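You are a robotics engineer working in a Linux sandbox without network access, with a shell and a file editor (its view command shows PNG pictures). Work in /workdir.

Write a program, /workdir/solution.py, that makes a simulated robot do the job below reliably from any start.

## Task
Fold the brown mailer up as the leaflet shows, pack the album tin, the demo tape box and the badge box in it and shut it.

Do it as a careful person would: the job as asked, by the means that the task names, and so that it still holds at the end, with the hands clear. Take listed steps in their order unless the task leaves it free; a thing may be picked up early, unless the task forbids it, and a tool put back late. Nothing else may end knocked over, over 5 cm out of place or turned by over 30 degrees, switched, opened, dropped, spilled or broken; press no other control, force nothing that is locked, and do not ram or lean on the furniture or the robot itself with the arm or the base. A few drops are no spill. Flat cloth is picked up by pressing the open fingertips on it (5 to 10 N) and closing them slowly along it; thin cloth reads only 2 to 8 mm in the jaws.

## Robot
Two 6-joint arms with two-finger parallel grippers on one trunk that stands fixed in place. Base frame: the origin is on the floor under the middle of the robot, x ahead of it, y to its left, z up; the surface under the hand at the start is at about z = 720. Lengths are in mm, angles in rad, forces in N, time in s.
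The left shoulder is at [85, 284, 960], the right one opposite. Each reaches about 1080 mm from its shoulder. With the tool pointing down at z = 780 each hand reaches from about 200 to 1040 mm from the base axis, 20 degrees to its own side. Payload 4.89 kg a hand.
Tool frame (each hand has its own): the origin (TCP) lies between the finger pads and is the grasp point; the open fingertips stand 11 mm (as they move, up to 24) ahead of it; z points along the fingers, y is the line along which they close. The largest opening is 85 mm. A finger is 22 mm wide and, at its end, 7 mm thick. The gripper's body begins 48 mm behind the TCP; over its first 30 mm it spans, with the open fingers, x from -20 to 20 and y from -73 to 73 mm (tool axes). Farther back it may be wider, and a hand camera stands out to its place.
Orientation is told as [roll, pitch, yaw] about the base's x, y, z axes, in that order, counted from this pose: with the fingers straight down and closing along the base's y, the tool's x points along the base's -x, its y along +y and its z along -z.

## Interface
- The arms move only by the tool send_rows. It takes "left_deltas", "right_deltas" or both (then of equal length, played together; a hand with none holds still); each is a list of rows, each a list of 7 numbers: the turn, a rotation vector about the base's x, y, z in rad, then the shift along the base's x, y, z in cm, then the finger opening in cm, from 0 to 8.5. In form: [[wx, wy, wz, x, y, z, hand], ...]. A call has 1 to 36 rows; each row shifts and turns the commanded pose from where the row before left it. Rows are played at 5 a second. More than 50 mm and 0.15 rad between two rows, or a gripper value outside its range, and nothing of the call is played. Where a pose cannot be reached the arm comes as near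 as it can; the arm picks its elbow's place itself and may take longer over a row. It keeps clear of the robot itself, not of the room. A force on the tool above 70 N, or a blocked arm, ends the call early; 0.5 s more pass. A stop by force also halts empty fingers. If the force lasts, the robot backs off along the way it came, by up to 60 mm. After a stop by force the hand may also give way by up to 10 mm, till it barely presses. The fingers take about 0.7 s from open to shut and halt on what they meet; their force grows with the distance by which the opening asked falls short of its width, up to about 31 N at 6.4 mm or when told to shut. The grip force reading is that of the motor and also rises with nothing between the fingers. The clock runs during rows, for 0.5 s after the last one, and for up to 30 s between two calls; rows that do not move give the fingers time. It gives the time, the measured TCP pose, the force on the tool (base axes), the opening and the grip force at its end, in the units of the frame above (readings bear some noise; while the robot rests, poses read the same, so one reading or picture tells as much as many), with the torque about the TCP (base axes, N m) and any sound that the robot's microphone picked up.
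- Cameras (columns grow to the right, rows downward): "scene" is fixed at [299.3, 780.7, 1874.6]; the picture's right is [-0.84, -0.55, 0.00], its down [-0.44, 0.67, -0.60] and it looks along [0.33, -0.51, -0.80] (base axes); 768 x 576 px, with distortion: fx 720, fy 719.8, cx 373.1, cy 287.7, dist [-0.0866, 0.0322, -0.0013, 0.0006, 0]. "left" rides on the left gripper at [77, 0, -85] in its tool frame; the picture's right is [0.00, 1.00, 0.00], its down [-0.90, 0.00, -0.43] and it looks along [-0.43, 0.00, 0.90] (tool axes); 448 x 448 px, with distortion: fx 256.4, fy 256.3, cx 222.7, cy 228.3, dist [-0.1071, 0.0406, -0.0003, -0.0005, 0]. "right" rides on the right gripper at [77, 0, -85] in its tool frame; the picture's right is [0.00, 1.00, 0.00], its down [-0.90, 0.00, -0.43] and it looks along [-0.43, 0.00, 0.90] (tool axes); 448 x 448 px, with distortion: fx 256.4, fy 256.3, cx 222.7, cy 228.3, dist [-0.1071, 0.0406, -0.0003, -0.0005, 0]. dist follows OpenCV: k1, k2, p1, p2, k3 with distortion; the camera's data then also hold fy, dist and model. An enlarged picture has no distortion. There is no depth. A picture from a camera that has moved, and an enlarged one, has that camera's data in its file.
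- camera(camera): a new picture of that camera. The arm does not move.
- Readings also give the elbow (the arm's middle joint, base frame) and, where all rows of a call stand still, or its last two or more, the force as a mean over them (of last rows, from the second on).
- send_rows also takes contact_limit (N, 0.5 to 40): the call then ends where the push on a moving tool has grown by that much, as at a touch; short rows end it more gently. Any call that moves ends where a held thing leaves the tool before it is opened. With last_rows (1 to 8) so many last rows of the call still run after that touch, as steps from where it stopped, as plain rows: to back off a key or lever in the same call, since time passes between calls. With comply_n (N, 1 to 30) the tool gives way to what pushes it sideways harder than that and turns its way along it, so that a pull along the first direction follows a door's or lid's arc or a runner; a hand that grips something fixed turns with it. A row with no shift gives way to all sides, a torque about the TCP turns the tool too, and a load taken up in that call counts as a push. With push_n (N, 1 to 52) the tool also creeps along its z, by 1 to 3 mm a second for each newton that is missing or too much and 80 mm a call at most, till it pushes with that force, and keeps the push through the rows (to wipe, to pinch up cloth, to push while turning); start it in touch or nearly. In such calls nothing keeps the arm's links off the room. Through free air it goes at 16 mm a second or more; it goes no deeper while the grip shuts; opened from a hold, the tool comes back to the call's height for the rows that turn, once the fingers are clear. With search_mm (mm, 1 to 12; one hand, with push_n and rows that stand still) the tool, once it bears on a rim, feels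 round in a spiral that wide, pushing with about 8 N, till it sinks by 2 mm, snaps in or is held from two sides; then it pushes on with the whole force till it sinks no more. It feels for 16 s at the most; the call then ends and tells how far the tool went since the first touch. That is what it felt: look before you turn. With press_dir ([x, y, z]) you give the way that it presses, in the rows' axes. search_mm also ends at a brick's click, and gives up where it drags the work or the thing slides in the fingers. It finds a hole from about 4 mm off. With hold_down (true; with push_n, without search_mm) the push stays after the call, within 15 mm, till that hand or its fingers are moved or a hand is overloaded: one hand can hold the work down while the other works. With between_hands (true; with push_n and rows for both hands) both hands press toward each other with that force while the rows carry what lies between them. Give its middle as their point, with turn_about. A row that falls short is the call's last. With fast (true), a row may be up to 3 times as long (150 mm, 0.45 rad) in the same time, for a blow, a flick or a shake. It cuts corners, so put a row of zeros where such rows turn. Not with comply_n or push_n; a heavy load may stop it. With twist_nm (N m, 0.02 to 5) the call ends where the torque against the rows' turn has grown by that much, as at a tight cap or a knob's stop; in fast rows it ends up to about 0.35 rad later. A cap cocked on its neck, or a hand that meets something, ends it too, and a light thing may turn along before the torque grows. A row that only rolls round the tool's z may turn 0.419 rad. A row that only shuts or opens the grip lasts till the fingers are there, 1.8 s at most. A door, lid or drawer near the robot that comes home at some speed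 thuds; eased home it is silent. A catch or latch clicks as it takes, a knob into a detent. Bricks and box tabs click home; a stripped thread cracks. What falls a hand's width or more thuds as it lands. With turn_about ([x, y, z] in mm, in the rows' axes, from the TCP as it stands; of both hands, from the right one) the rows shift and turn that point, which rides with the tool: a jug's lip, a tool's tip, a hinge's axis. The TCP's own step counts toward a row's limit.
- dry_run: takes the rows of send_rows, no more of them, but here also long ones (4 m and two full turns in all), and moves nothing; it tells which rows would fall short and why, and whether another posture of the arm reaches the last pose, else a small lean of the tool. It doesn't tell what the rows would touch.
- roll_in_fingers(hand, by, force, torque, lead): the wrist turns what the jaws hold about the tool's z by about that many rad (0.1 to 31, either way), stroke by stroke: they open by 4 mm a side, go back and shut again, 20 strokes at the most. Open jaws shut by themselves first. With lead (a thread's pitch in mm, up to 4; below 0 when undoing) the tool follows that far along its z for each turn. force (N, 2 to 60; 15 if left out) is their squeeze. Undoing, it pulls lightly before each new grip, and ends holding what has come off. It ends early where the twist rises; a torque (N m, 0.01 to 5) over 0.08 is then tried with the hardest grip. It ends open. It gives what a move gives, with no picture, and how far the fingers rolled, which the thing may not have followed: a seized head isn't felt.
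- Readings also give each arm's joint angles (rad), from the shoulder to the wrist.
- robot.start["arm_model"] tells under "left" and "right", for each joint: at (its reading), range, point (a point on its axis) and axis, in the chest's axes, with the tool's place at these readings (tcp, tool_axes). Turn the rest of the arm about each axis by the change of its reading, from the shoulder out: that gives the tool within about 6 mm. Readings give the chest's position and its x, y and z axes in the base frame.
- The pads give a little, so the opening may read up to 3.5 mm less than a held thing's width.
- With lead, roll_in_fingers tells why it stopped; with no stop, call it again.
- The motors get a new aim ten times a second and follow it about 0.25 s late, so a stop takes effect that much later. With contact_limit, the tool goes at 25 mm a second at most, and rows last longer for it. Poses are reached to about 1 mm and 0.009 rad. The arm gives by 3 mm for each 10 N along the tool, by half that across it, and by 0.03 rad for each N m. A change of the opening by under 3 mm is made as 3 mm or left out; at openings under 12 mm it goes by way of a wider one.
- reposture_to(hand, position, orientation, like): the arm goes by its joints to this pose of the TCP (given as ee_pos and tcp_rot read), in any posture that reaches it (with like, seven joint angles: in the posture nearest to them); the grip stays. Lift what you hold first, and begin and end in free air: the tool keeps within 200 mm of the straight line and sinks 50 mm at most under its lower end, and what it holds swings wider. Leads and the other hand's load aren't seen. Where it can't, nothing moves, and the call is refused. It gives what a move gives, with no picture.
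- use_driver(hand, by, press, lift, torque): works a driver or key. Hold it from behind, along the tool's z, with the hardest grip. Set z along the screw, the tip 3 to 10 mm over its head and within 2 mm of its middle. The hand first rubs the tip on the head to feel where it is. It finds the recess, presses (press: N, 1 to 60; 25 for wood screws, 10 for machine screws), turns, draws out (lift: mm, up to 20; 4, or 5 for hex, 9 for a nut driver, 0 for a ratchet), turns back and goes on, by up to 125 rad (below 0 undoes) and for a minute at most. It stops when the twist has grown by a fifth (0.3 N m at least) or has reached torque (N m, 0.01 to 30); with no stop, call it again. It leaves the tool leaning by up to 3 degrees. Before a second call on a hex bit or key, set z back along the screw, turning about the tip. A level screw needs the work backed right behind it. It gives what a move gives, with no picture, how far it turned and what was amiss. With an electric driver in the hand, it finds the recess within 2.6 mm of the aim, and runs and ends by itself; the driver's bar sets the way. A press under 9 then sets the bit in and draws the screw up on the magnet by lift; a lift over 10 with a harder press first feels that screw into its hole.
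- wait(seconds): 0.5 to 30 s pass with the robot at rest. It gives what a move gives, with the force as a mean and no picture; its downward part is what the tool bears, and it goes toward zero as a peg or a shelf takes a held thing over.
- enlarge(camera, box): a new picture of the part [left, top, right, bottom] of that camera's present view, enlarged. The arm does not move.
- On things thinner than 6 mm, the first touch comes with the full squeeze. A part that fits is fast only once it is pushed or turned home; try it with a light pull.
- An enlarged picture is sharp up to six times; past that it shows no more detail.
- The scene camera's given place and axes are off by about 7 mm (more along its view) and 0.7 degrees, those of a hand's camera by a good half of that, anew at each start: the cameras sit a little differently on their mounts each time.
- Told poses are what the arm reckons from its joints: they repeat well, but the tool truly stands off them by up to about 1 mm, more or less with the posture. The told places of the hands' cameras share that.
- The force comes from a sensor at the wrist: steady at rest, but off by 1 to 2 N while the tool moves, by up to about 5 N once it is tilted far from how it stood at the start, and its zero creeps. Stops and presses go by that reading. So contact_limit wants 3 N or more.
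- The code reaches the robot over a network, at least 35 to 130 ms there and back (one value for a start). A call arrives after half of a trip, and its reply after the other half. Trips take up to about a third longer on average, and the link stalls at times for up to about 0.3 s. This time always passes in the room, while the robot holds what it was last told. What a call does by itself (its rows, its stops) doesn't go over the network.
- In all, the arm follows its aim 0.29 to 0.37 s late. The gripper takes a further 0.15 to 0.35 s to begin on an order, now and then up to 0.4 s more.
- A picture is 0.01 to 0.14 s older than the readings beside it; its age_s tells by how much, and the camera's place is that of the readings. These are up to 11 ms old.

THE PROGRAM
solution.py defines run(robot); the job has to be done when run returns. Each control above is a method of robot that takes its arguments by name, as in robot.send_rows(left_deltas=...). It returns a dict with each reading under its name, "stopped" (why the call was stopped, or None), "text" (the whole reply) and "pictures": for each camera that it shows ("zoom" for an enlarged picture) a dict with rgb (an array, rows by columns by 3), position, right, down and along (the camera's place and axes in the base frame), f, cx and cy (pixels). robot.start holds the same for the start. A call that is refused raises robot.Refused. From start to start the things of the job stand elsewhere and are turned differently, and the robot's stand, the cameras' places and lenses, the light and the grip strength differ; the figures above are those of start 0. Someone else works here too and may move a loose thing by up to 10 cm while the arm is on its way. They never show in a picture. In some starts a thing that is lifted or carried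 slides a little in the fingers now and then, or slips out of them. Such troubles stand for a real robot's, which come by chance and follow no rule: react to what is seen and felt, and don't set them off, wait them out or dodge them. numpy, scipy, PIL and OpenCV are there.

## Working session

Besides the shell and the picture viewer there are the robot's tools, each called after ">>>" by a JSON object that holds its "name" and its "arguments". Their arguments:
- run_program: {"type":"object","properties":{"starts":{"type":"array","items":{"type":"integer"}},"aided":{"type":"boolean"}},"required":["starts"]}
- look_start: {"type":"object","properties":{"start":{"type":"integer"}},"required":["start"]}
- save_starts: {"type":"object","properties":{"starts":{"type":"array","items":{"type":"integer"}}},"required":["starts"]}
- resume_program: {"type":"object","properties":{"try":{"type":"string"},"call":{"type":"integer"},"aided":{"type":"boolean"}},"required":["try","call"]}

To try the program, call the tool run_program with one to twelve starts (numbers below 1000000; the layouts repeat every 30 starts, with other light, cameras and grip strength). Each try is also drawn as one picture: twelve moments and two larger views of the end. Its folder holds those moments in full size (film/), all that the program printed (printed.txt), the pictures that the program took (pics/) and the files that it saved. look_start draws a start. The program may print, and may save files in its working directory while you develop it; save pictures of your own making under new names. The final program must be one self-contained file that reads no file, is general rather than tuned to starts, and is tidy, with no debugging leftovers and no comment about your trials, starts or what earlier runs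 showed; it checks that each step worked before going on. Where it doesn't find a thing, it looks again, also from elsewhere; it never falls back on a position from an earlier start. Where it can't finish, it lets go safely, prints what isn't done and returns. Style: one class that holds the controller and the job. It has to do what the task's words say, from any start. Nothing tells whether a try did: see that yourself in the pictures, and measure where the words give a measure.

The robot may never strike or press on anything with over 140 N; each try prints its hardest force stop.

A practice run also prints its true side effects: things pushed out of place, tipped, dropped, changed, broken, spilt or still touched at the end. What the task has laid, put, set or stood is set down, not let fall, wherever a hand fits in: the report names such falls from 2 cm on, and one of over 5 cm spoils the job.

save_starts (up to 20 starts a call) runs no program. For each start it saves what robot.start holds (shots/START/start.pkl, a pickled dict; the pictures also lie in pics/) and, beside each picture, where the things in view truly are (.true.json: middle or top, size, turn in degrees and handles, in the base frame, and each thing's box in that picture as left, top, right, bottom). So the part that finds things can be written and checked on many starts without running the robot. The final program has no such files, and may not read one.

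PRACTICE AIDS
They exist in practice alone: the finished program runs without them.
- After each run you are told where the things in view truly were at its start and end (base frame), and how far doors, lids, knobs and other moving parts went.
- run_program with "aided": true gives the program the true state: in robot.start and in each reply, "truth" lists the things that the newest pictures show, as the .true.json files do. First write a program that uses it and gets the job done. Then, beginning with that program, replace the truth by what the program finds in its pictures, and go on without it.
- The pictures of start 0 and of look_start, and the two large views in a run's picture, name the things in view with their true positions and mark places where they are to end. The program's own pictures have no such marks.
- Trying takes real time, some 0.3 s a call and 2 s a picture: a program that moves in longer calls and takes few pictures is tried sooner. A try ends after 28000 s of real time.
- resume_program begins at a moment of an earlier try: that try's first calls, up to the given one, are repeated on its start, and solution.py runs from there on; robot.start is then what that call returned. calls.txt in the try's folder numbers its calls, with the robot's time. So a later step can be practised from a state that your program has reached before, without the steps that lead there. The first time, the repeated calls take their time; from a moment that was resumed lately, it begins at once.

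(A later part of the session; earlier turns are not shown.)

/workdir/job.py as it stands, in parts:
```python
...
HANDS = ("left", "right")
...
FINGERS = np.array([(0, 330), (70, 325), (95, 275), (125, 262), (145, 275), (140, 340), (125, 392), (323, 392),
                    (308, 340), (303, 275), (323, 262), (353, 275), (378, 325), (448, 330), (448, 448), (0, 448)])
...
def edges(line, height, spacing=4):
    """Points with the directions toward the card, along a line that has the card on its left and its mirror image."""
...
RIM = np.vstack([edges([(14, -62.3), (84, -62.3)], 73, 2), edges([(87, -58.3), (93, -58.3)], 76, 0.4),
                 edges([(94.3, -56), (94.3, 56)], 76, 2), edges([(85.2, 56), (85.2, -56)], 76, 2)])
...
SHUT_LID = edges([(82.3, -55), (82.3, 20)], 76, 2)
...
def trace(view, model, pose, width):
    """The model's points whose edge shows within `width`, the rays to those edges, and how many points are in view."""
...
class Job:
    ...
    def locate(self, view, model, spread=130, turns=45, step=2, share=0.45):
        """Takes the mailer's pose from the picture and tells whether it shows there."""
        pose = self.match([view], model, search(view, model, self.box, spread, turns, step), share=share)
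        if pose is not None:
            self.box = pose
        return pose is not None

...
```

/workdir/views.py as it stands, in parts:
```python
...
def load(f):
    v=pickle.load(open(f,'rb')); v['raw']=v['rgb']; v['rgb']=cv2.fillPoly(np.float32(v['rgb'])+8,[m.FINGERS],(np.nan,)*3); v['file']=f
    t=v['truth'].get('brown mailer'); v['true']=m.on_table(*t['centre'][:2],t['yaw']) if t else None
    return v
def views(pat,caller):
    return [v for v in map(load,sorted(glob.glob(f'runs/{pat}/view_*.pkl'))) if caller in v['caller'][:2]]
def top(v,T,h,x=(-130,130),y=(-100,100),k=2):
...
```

```bash
cd /workdir && ls runs | tail -15; ls runs/053_start34; cat lg.sh; cat mk.sh; cat dev.py; cat exp.py; ls pics | head; ls tmp | head -50
```

```text
051_start18
051_start2
051_start33
051_start5
052_start2
053_start34
053_start36
053_start37
053_start38
053_start39
053_start40
053_start41
053_start43
053_start44
053_start46
calls.txt
film
film.png
log.txt
pics
printed.txt
solution.py
states.txt
view_003.pkl
view_005.pkl
view_007.pkl
view_009.pkl
view_012.pkl
view_014.pkl
view_017.pkl
view_023.pkl
view_025.pkl
view_027.pkl
view_034.pkl
view_036.pkl
view_038.pkl
view_045.pkl
view_050.pkl
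view_146.pkl
view_153.pkl
view_156.pkl
view_163.pkl
view_166.pkl
view_175.pkl
view_178.pkl
view_185.pkl
view_188.pkl
view_197.pkl
view_200.pkl
view_207.pkl
view_210.pkl
view_219.pkl
view_234.pkl
view_247.pkl
view_260.pkl
view_276.pkl
# usage: sh lg.sh RUN START [from-pattern]
sed -E 's/ (album|demo |badge)\[[^ ]*//g; s/STOP stopped in row ([0-9]+) \((.).*hand\): (.{30}).*/STOP \1 \2 \3/' runs/$1_start$2/log.txt | cut -c1-190 | sed -n "/${3:-.}/,\$p"
cat job.py dev.py exp.py > solution.py
if [ -n "$1" ]; then echo "STATE = '$(grep "^$2 " runs/$1*/states.txt | tail -1 | cut -d' ' -f2)'" >> solution.py; else echo "STATE = ''" >> solution.py; fi


import pickle, inspect
CHEAT = False
SHORT = {'front wall':'F','back wall':'B','left front ear':'lfe','right front ear':'rfe','left back ear':'lbe','right back ear':'rbe','left outer wall':'Lo','right outer wall':'Ro','left wall top':'Lt','right wall top':'Rt','left inner wall':'Li','right inner wall':'Ri','lid':'lid','left lid wing':'lw','right lid wing':'rw','tuck flap':'tk'}
class Dev(Job):
    def __init__(s, robot):
        s.truth = {}; s.seen = {}; super().__init__(robot); s.f = open('log.txt', 'w'); s.note(robot.start)
        s.n = 0
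        if STATE:
            for k, v in pickle.loads(bytes.fromhex(STATE)).items(): setattr(s, k, v)
    def note(s, r):
        s.n = getattr(s, 'n', 0) + 1
        for t in r.get('truth', None) or []: s.truth[t['name']] = t
        if r.get('stopped') and hasattr(s, 'f'): print('   STOP', r['stopped'][:150], file=s.f, flush=True)
        if hasattr(s, 'f'):
            for l in r.get('text', '').split('\n'):
                if any(w in l for w in ('sound', 'short', 'heard')): print('   |', l[:150], file=s.f, flush=True)
        return super().note(r)
    def truebox(s):
        t = s.truth['brown mailer']; return shift(t['centre'][0], t['centre'][1], 720) @ turn(EZ, t['yaw'])
    def log(s, tag=''):
        r = s.last; o = f"#{s.n} {tag} t{r['t']:.0f}"; B = getattr(s, 'box', np.eye(4)); Bi = np.linalg.inv(B)
        fm = lambda v: ','.join(f'{x:.0f}' for x in v)
        for h in HANDS:
            T = s.measured(h); F = B[:3, :3].T @ r[h + '_wrist_force']
            e = np.linalg.norm(T[:3, 3] - s.pose[h][:3, 3])
            if np.linalg.norm(F) > 2.5: o += f" {h[0].upper()}F[{fm(F)}]"
            if e > 1.5: o += f" {h[0].upper()}err{e:.0f}"
            if abs(r[h + '_width'] - s.grip[h]) > (2 if s.grip[h] else 3.5) or (s.grip[h] < 30 and .3 < r[h + '_width'] < 2.2): o += f" {h[0].upper()}w{r[h+'_width']:.1f}"
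        for t in r.get('truth', []):
            if t['name'] == 'brown mailer':
                o += f" M[{fm(apply(Bi, t['centre']))}],{t['yaw']:.0f},{t['tilt']}"
            if t['name'] in ITEMS:
                p = apply(Bi, t['centre']).round()
                if np.abs(p - s.seen.get(t['name'], 0)).max() > 1.5: o += f" {t['name'][:5]}[{fm(p)}],{t['yaw']:.0f},{t['tilt']}"; s.seen[t['name']] = p
            k = SHORT.get(t['name'][13:])
            if k and abs(t['now'] - s.seen.get(k, 0)) > 0.9: o += f" {k}={t['now']:.0f}"; s.seen[k] = t['now']
        print(o, file=s.f, flush=True)
        with open('states.txt', 'a') as g: print(s.n, pickle.dumps({k: v for k, v in vars(s).items() if k not in ('robot', 'last', 'f', 'sc')}).hex(), file=g)
    def err(s, pose, t):
        d = within(pose, t['centre']); a = t['yaw'] - np.degrees(np.arctan2(pose[1, 0], pose[0, 0]))
        return f"err[{d[0]:.1f},{d[1]:.1f}] {(a + 90) % 180 - 90:.1f}"
    def seen_pose(s, pose, text):
        t = s.truth.get('brown mailer')
        print(f'   see #{s.n}', pose[:2, 3].round(), text, s.err(pose, t) if t else '', file=s.f, flush=True)
    def seen_item(s, name, pose):
        t = s.truth.get(name)
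        print(f'   item #{s.n}', name, None if pose is None else (pose[:2, 3].round(), s.err(pose, t) if t else ''), file=s.f, flush=True)
    def look(s, hand):
        v = super().look(hand); s.n += 1; s.pics = getattr(s, 'pics', 0) + 1
        import sys
        raw = {k: v[k] for k in v if k != 'rgb'}; raw['rgb'] = np.nan_to_num(v['rgb'] - 8).astype(np.uint8)
        raw.update(box=s.box, truth=dict(s.truth) if 'truth' in s.last else {}, caller=[f.function for f in inspect.stack()[1:5]])
        pickle.dump(raw, open(f'view_{s.n:03d}.pkl', 'wb'))
        return v
    def bad(s, **k):
        return any(not lo <= s.seen.get(n, 0) <= hi for n, (lo, hi) in k.items())
    def shot(s, cam='scene', at=(0, 30, 60), half=170):
        if cam != 'scene': return s.note(s.robot.camera(camera=cam))
        if not hasattr(s, 'sc'):
            s.sc = s.robot.start['pictures'].get('scene') or s.note(s.robot.camera(camera='scene'))['pictures']['scene']
        c = s.sc
        q = np.array([c['right'], c['down'], c['along']]) @ (apply(s.box, at) - c['position'])
        u, v = c['f'] * q[0] / q[2] + c['cx'], c['f'] * q[1] / q[2] + c['cy']; k = half * c['f'] / q[2]
        return s.note(s.robot.enlarge(camera='scene', box=[int(max(0,u - k * 4 / 3)), int(max(0,v - k)), int(min(767,u + k * 4 / 3)), int(min(575,v + k))]))




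def run(robot):
    Dev(robot).run()
blank.png
leaf.png
m.png
m1.png
mock1.txt
mock10.txt
mock11.txt
mock12.txt
mock13.txt
mock14.txt
mock15.txt
mock16.txt
mock17.txt
mock18.txt
mock19.txt
mock2.txt
mock3.txt
mock4.txt
mock5.txt
mock6.txt
mock7.txt
mock8.txt
mock9.txt
ov0.png
ov1.png
rows.pkl
top.png
```

View /workdir/start0/pics/000_scene.png

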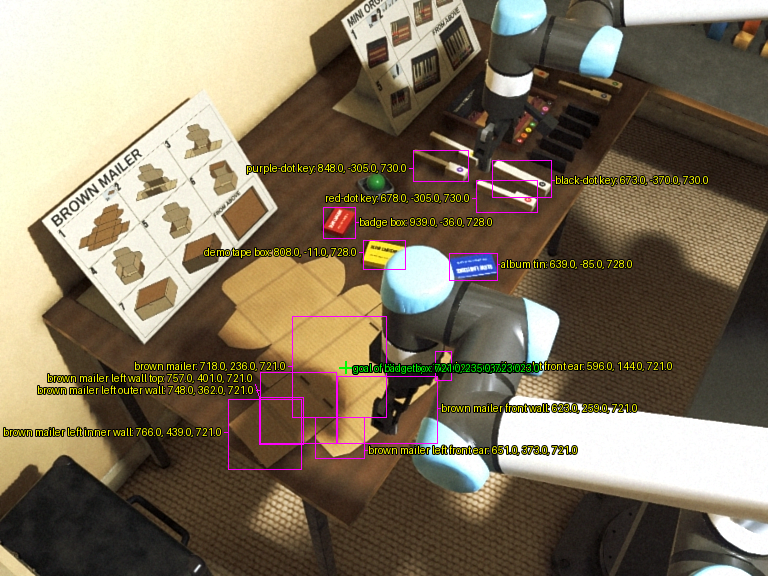

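View /workdir/tmp/leaf.png

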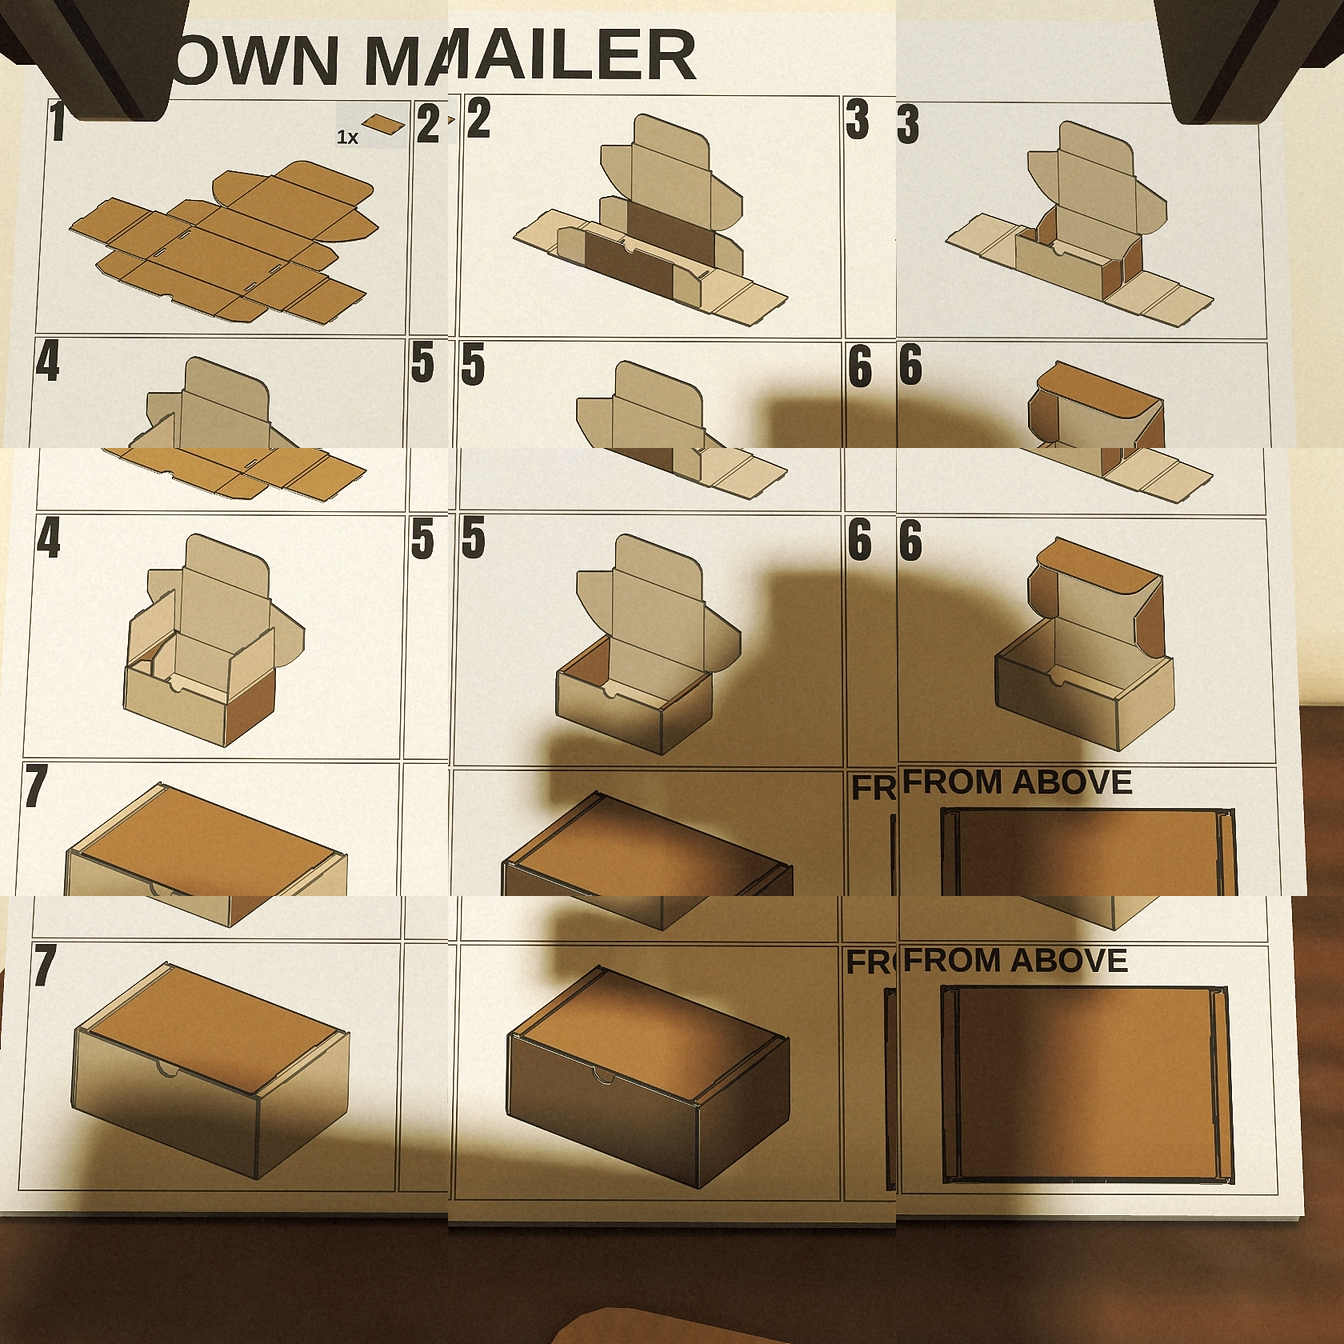

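View /workdir/runs/053_start34/film.png

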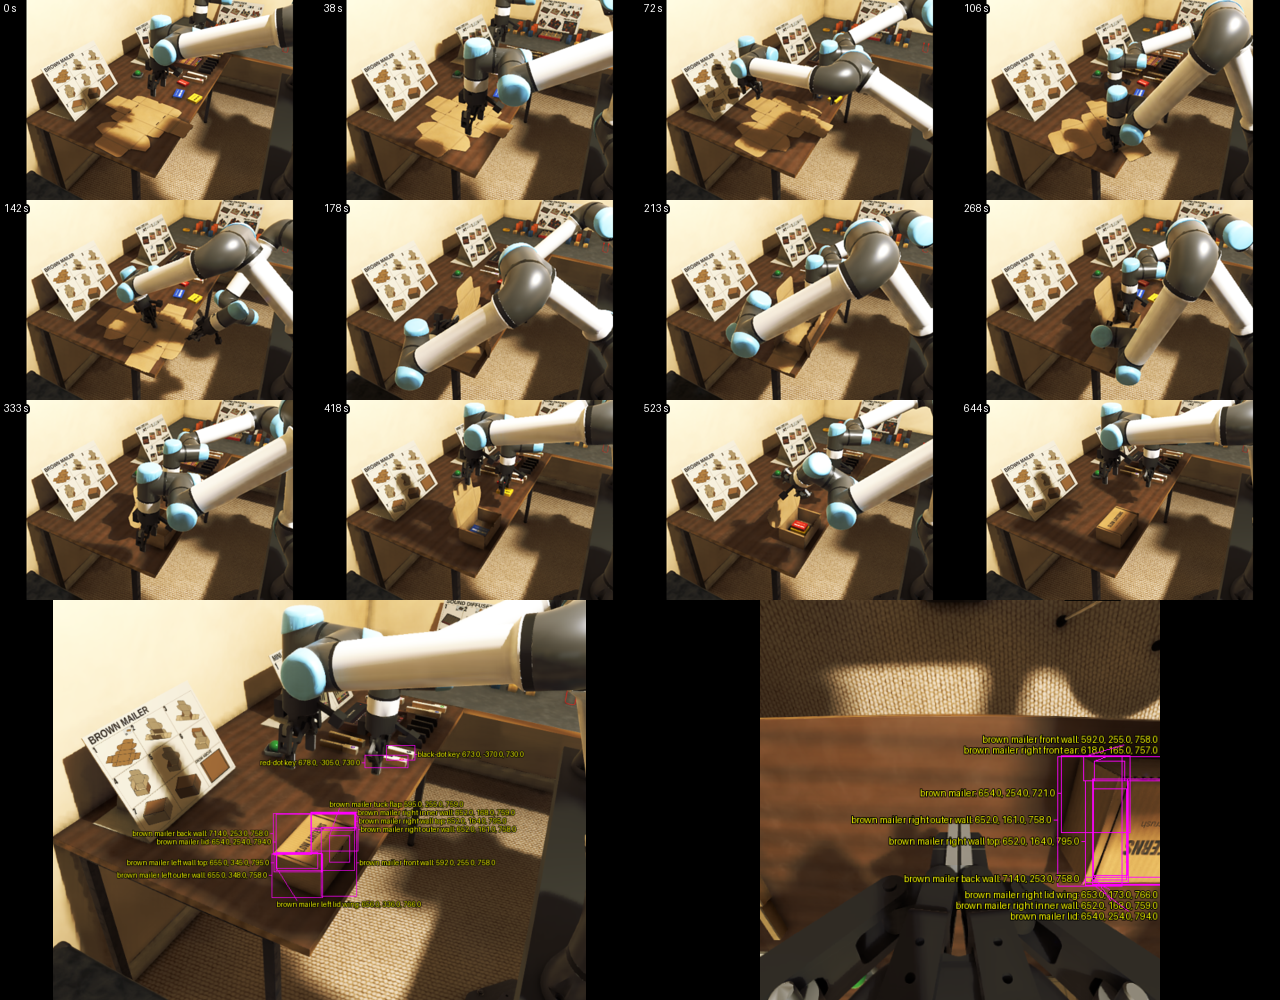

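```bash
cd /workdir && sh lg.sh 053 34; cat runs/053_start34/printed.txt
```

```text
   see #3 [767. 159.] [406]/[412] err[-2.4,0.5] 0.5
   see #15 [766. 161.] [219, 320, 298, 275, 270]/[312, 417, 419, 322, 373] [-0.1 -0.   0.1  1.9 -1.   2.2  1.  -0.2  0.1 -0.5  0.5  0.8] err[-0.6,-0.7] 0.4
   STOP 8 r the force on the tool changed 
#20 edge 548 t55 M[-1,-1,1],-5,0
   see #23 [766. 161.] [319]/[422] err[-0.9,-0.9] 0.4
   see #27 [766. 161.] [98, 82]/[145, 149] err[-1.2,-0.6] 0.2
#29 caged t76 RF[-1,-1,4] M[-1,-1,1],-5,0
#30 slid t84 LF[-1,-1,3] M[-80,46,2],-35,0
   see #34 [691. 215.] [289]/[394] err[0.3,-1.1] 0.3
   see #38 [691. 215.] [86, 109]/[140, 144] err[0.3,-0.6] 0.7
#40 caged t106 LF[-0,-0,3] M[0,-1,2],-35,0
#41 slid t117 LF[-0,-2,3] Lerr2 RF[2,2,3] M[-64,2,2],-87,0
   see #45 [641. 255.] [312]/[449] err[1.4,-0.7] 0.1
#49 pressed t137 LF[-1,-5,20] M[1,-1,1],-87,0
   see #50 [640. 254.] [155]/[176] err[0.3,0.0] 0.1
#54 front t150 LF[-1,2,19] Lerr2 RF[9,-18,30] Rerr17 M[1,2,1],-87,0 F=162 rfe=-79 lfe=-79
#55 rest t152 LF[-1,0,21] Lerr3 M[1,2,1],-87,0 rfe=-39 F=87 lfe=-39
#58 pinch right 3.2 26.4 t158 LF[-1,-0,21] Lerr3 RF[1,4,2] M[1,2,1],-87,0 F=83
#61 rolled t168 RF[2,1,2] M[10,-0,56],-87,22 Ro=10 Rt=5 Ri=4 rbe=1
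#63 pinch left 2.9 27.3 t171 M[11,-0,56],-87,22 F=84
#64 back t176 LF[2,1,8] Lerr3 RF[1,-1,4] M[-1,-2,2],-86,0 lw=-1 lid=-37 rw=1 lbe=-2 B=136 Ro=-1 rbe=-1
#69 pinch left 3.2 27.1 t182 LF[1,1,-3] M[0,0,3],-87,1 F=85 lw=0 lid=-10 Ro=0 B=90 Rt=1
   STOP 4 l the force on the tool changed 
#72 level t186 LF[1,1,-2] M[0,-1,2],-87,0 F=84 B=92
#74 ear t194 LF[0,2,-2] RF[4,-2,1] M[0,-2,2],-87,0 rbe=172 B=90 lid=-7 rw=-3 Ri=1
#75 ear rest t196 M[0,-3,2],-87,0 rbe=90 rw=-1
#76 ear t201 RF[2,3,2] M[-1,-7,2],-88,0 rfe=170 F=77 B=88
#77 ear rest t204 LF[1,1,-2] RF[1,2,2] M[0,-6,2],-88,0 rfe=88
#78 front rest t207 LF[1,0,-2] M[0,-2,2],-87,0 lid=-9 F=87 B=91
#81 pinch right 2.9 27.4 t213 LF[1,0,-3] M[0,-4,2],-87,0 rfe=90 lid=-8 B=90
#84 pinch right 2.9 27.0 t217 LF[1,1,-2] M[0,-5,2],-87,0 rfe=88
#86 felt t221 M[0,-5,2],-87,0
#89 under t227 LF[3,1,2] Lerr2 RF[3,1,2] M[-6,-3,37],-87,13
#91 opened t231 RF[3,1,3] M[-1,-5,2],-88,0 Ri=5 Rt=5 Ro=64
   STOP 28 r the held thing left the tool; 
#93 bend 150 t239 LF[1,0,-3] RF[1,-0,3] M[-1,-6,2],-88,0 Ri=48 Ro=90 Rt=99 rfe=90
#94 bend 160 t241 M[-2,-5,2],-88,0 Ri=61
#95 bend 170 t242 Rw26.4 M[1,-5,2],-87,0 Ri=66 Ro=89 Rt=96
#96 bend 180 t244 LF[1,-0,-3] Rw15.2 M[1,-5,2],-87,0 Ri=102 Rt=72
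#97 pinch right 10.1 30.2 t246 Rw10.1 M[-1,-6,2],-87,0 Rt=78
   | heard: click, click
#101 palm t251 LF[2,1,-4] RF[6,-7,28] Rerr15 Rw9.1 M[0,-5,2],-87,0 Ri=99 Rt=81
   STOP 5 r the force on the tool changed 
#103 palm open t254 LF[1,0,-3] M[0,-5,2],-87,0 Ri=92 Rt=87
#104 seated t256 LF[1,0,-2] M[0,-5,2],-87,0
#105 pinch right 9.7 31.6 t257 LF[2,0,-3] Rw9.7 M[1,-5,2],-87,0
#109 ear t268 LF[0,-2,-2] RF[1,3,0] Rw9.7 M[2,-3,2],-88,0 lbe=172 Lt=1
#110 ear rest t270 Rw9.7 M[1,-5,2],-87,0 Li=1 lbe=90
#111 ear t275 Rw9.1 M[2,-5,2],-87,0 lfe=168
#112 ear rest t277 Rw9.1 M[1,-5,2],-87,0
#115 pinch left 3.2 26.6 t284 LF[3,1,0] RF[-2,-1,0] Rw9.1 M[1,-5,2],-87,0 lfe=89
#118 pinch left 3.2 26.6 t288 LF[3,-1,0] RF[-3,1,-1] Rw9.1 M[1,-5,2],-87,0 lfe=87
#120 felt t291 Rw9.1 M[2,-5,2],-87,0 F=88
#123 under t297 Rw9.1 M[4,-4,27],-87,15
#125 opened t301 Rw9.1 M[0,-4,3],-87,0 Li=5 Lt=6 Lo=64
#126 bend 150 t308 Rw9.1 M[0,-4,2],-87,1 Li=48 Lo=90 Lt=100 lfe=90
#127 bend 160 t310 LF[-3,1,-0] RF[3,-0,0] Rw9.1 M[0,-4,2],-87,0 Li=60
#128 bend 170 t312 LF[3,0,-0] Lw25.6 Rerr2 Rw9.1 M[-1,-4,3],-87,0 Li=69 Lo=89 Lt=94
#129 bend 180 t313 LF[2,1,-1] Lw13.7 Rw9.1 M[-1,-4,3],-87,0 Li=105 Lt=70
#130 pinch left 9.7 31.9 t315 LF[-1,1,-4] Lw9.7 RF[1,-1,3] Rerr2 Rw9.7 M[0,-4,3],-87,1 Li=103 Lt=77
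   | heard: click, click
#134 palm t320 LF[-0,-10,35] Lerr16 Lw9.1 RF[-1,3,-1] Rw9.1 M[-1,-4,2],-87,1 Lo=90 Li=98 Lt=82
   STOP 5 l the force on the tool changed 
#136 palm open t323 Rw9.1 M[0,-4,2],-87,0 Li=90 Lt=90
#137 seated t325 Rw9.1 M[-1,-4,2],-87,0
   item #146 album tin (array([691., -97.]), 'err[-1.5,0.6] -0.3')
   STOP 5 r the force on the tool changed 
#150 lifted t350 M[-0,-3,1],-90,0 lid=-12
   item #153 album tin (array([749., -94.]), 'err[-2.0,0.9] 0.2')
   item #156 album tin (array([748., -94.]), 'err[-2.1,0.3] -0.2')
#159 pinch right 52.8 32.4 t364 Rw52.8 M[-0,-3,1],-90,0
#160 lifted t366 Rw52.8 M[-0,-3,1],-90,0
   see #163 [639. 255.] [302]/[324] err[0.3,-1.2] 0.1
   item #166 album tin (array([642., 255.]), 'err[1.8,0.2] 1.1')
   STOP 9 r the force on the tool changed 
#170 set t389 Rw52.8 M[0,-1,1],-90,0
   see #175 [639. 255.] [305]/[324] err[0.3,-1.2] 0.1
#175 packed t399 M[0,-1,1],-90,0
   item #178 demo tape box (array([592., -97.]), 'err[-1.9,0.4] 0.9')
#181 pinch right 55.3 31.4 t412 Rw55.3 M[0,-1,1],-90,0
#182 lifted t414 Rw55.3 M[0,-1,1],-90,0
   see #185 [639. 255.] [301]/[324] err[0.4,-1.2] 0.0
   item #188 demo tape box (array([643., 258.]), 'err[-2.0,-2.0] -1.2')
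   STOP 10 r the force on the tool changed 
#192 set t436 Rw55.3 M[0,-1,1],-90,0
   see #197 [639. 255.] [303]/[324] err[0.4,-1.1] 0.0
#197 packed t446 M[0,-1,1],-90,0
   item #200 badge box (array([ 719., -233.]), 'err[1.4,-0.6] -0.3')
#203 pinch right 45.2 31.4 t457 Rw45.2 M[0,-1,1],-90,0
#204 lifted t459 Rw45.2 M[0,-1,1],-90,0
   see #207 [639. 255.] [298]/[324] err[0.1,-1.2] 0.0
   item #210 badge box (array([643., 255.]), 'err[0.7,0.1] 0.1')
   STOP 12 r the force on the tool changed 
#214 set t479 Rw45.2 M[0,-1,1],-90,0 F=89
   see #219 [639. 255.] [300]/[324] err[0.1,-1.2] 0.1
#219 packed t490 M[0,-1,1],-90,0
#223 pinch right 9.7 32.4 t502 Rw9.7 M[0,-1,2],-90,0
#226 pinch left 2.9 26.3 t509 Rw9.7 M[0,-1,2],-90,0 tk=6
#227 flap rest t514 Rw9.7 M[0,-1,2],-90,0 tk=56 lid=-16
   see #234 [639. 255.] [306]/[324] err[0.1,-1.0] 0.1
#238 pinch left 2.9 27.2 t541 M[0,-1,1],-90,0
#240 wing t549 LF[-2,4,1] RF[6,-4,2] Rerr3 M[0,3,4],-90,2 rw=172 tk=53 lid=-11
#241 wing rest t551 RF[2,1,1] M[0,3,2],-90,0 lid=-14 rw=91
   see #247 [643. 255.] [286]/[324] err[0.4,-1.2] 0.1
#251 pinch right 2.9 27.2 t577 RF[3,-0,0] M[0,3,2],-90,0
#253 wing t585 LF[-1,-5,1] RF[4,2,1] Rerr2 M[1,9,2],-90,0 lw=172 tk=51 lid=-11
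#254 wing rest t587 RF[3,0,3] M[0,8,1],-90,0 lw=90
   see #260 [652. 255.] [266]/[324] err[0.9,-1.0] -0.2
#262 forward (128,56) t612 M[1,0,1],-90,0 tk=56 lid=36
#266 bent (141,114) t624 LF[-0,-3,1] Lerr2 RF[2,4,2] M[1,2,1],-91,0 tk=110 B=91 lid=52
#267 bent (157,108) t626 Lerr2 RF[2,2,2] M[1,2,1],-91,0 tk=105 lid=65
#270 left t632 RF[2,1,2] M[1,2,1],-91,0 lid=68 tk=104
#271 lowered t633 RF[2,2,3] M[1,2,1],-91,0 lid=85 tk=94
#272 pressed [618.6, 190.2, 816.7] t635 RF[1,-0,3] M[1,2,1],-91,0 lid=90 tk=90
#276 shut t644 M[1,2,1],-91,0
   see #276 [654. 255.] [296]/[324] err[0.7,0.0] -0.1
The mailer is folded, packed and shut.
```

```bash
cd /workdir && awk 'length>120 {print NR": "length}' job.py | tr '\n' ' '; echo; python3 -c "import pyflakes; print('pyflakes')" 2>&1; python3 -c "import pycodestyle; print('pcs')" 2>&1; cat views.py | head -30
cat > t18.py <<'E'
import glob, pickle, sys, numpy as np, cv2
from job import *
FRONT = edges([(14, -62.3), (84, -62.3)], 73, 2)
class J(Job):
    def __init__(s): s.mount = {h: np.zeros(6) for h in HANDS}
    def seen_pose(s, *a): pass
for d in sorted(glob.glob('runs/05[13]_start*')):
    f = sorted(glob.glob(d + '/view_*.pkl'))[-1]
    v = pickle.load(open(f, 'rb'))
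    if 'tuck' not in v['caller']: continue
    st = pickle.loads(bytes.fromhex(open(d + '/states.txt').readlines()[-1].split()[1]))
    v['rgb'] = cv2.fillPoly(np.float32(v['rgb']) + 8, [FINGERS], (np.nan,) * 3)
    j = J(); j.mount = st['mount']; j.box = v['box']
    ok = j.locate(v, RIM)
    print(d, ok, [round(len(trace(v, m, j.box, 2.5)[0]) / len(m), 2) for m in (SHUT_LID, FRONT)])
E
python3 t18.py
```

```text
28: 124 30: 125 338: 132 436: 124 478: 128 555: 121 558: 130 560: 127 564: 125 572: 125 602: 127 642: 126 674: 122 700: 127 736: 129 816: 135 893: 123 915: 133 918: 126 923: 124 937: 122 1006: 125 1075: 124 1087: 134 
Traceback (most recent call last):
  File "<string>", line 1, in <module>
    import pyflakes; print('pyflakes')
    ^^^^^^^^^^^^^^^
ModuleNotFoundError: No module named 'pyflakes'
Traceback (most recent call last):
  File "<string>", line 1, in <module>
    import pycodestyle; print('pcs')
    ^^^^^^^^^^^^^^^^^^
ModuleNotFoundError: No module named 'pycodestyle'
import glob,pickle,cv2,numpy as np,job as m
def load(f):
    v=pickle.load(open(f,'rb')); v['raw']=v['rgb']; v['rgb']=cv2.fillPoly(np.float32(v['rgb'])+8,[m.FINGERS],(np.nan,)*3); v['file']=f
    t=v['truth'].get('brown mailer'); v['true']=m.on_table(*t['centre'][:2],t['yaw']) if t else None
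    return v
def views(pat,caller):
    return [v for v in map(load,sorted(glob.glob(f'runs/{pat}/view_*.pkl'))) if caller in v['caller'][:2]]
def top(v,T,h,x=(-130,130),y=(-100,100),k=2):
    X,Y=np.meshgrid(np.arange(x[0],x[1],1/k),np.arange(y[1],y[0],-1/k)); P=m.apply(T,np.dstack([X,Y,np.full(X.shape,h)]))
    return np.nan_to_num(np.dstack([m.sample(dict(v,rgb=v['rgb'][...,[c]*3]),P) for c in (2,1,0)])).clip(0,255).astype(np.uint8)
def mont(ims,cols,name='tmp/m.png'):
    ims=list(ims); ims+=[ims[0]*0]*(-len(ims)%cols); cv2.imwrite(name,np.vstack([np.hstack(ims[i:i+cols]) for i in range(0,len(ims),cols)]))
runs/051_start1 True [1.0, 0.94]
runs/051_start12 True [1.0, 0.93]
runs/051_start15 True [1.0, 0.84]
runs/051_start17 True [1.0, 0.64]
runs/051_start18 True [1.0, 0.89]
runs/051_start33 True [1.0, 0.87]
runs/051_start5 True [1.0, 0.97]
runs/053_start34 True [1.0, 0.86]
runs/053_start36 True [1.0, 1.0]
runs/053_start37 True [1.0, 0.8]
runs/053_start38 True [1.0, 0.84]
runs/053_start39 True [1.0, 0.91]
runs/053_start40 True [1.0, 0.9]
runs/053_start41 True [1.0, 0.84]
runs/053_start43 True [1.0, 0.69]
runs/053_start44 True [1.0, 0.81]
runs/053_start46 True [1.0, 0.96]
```

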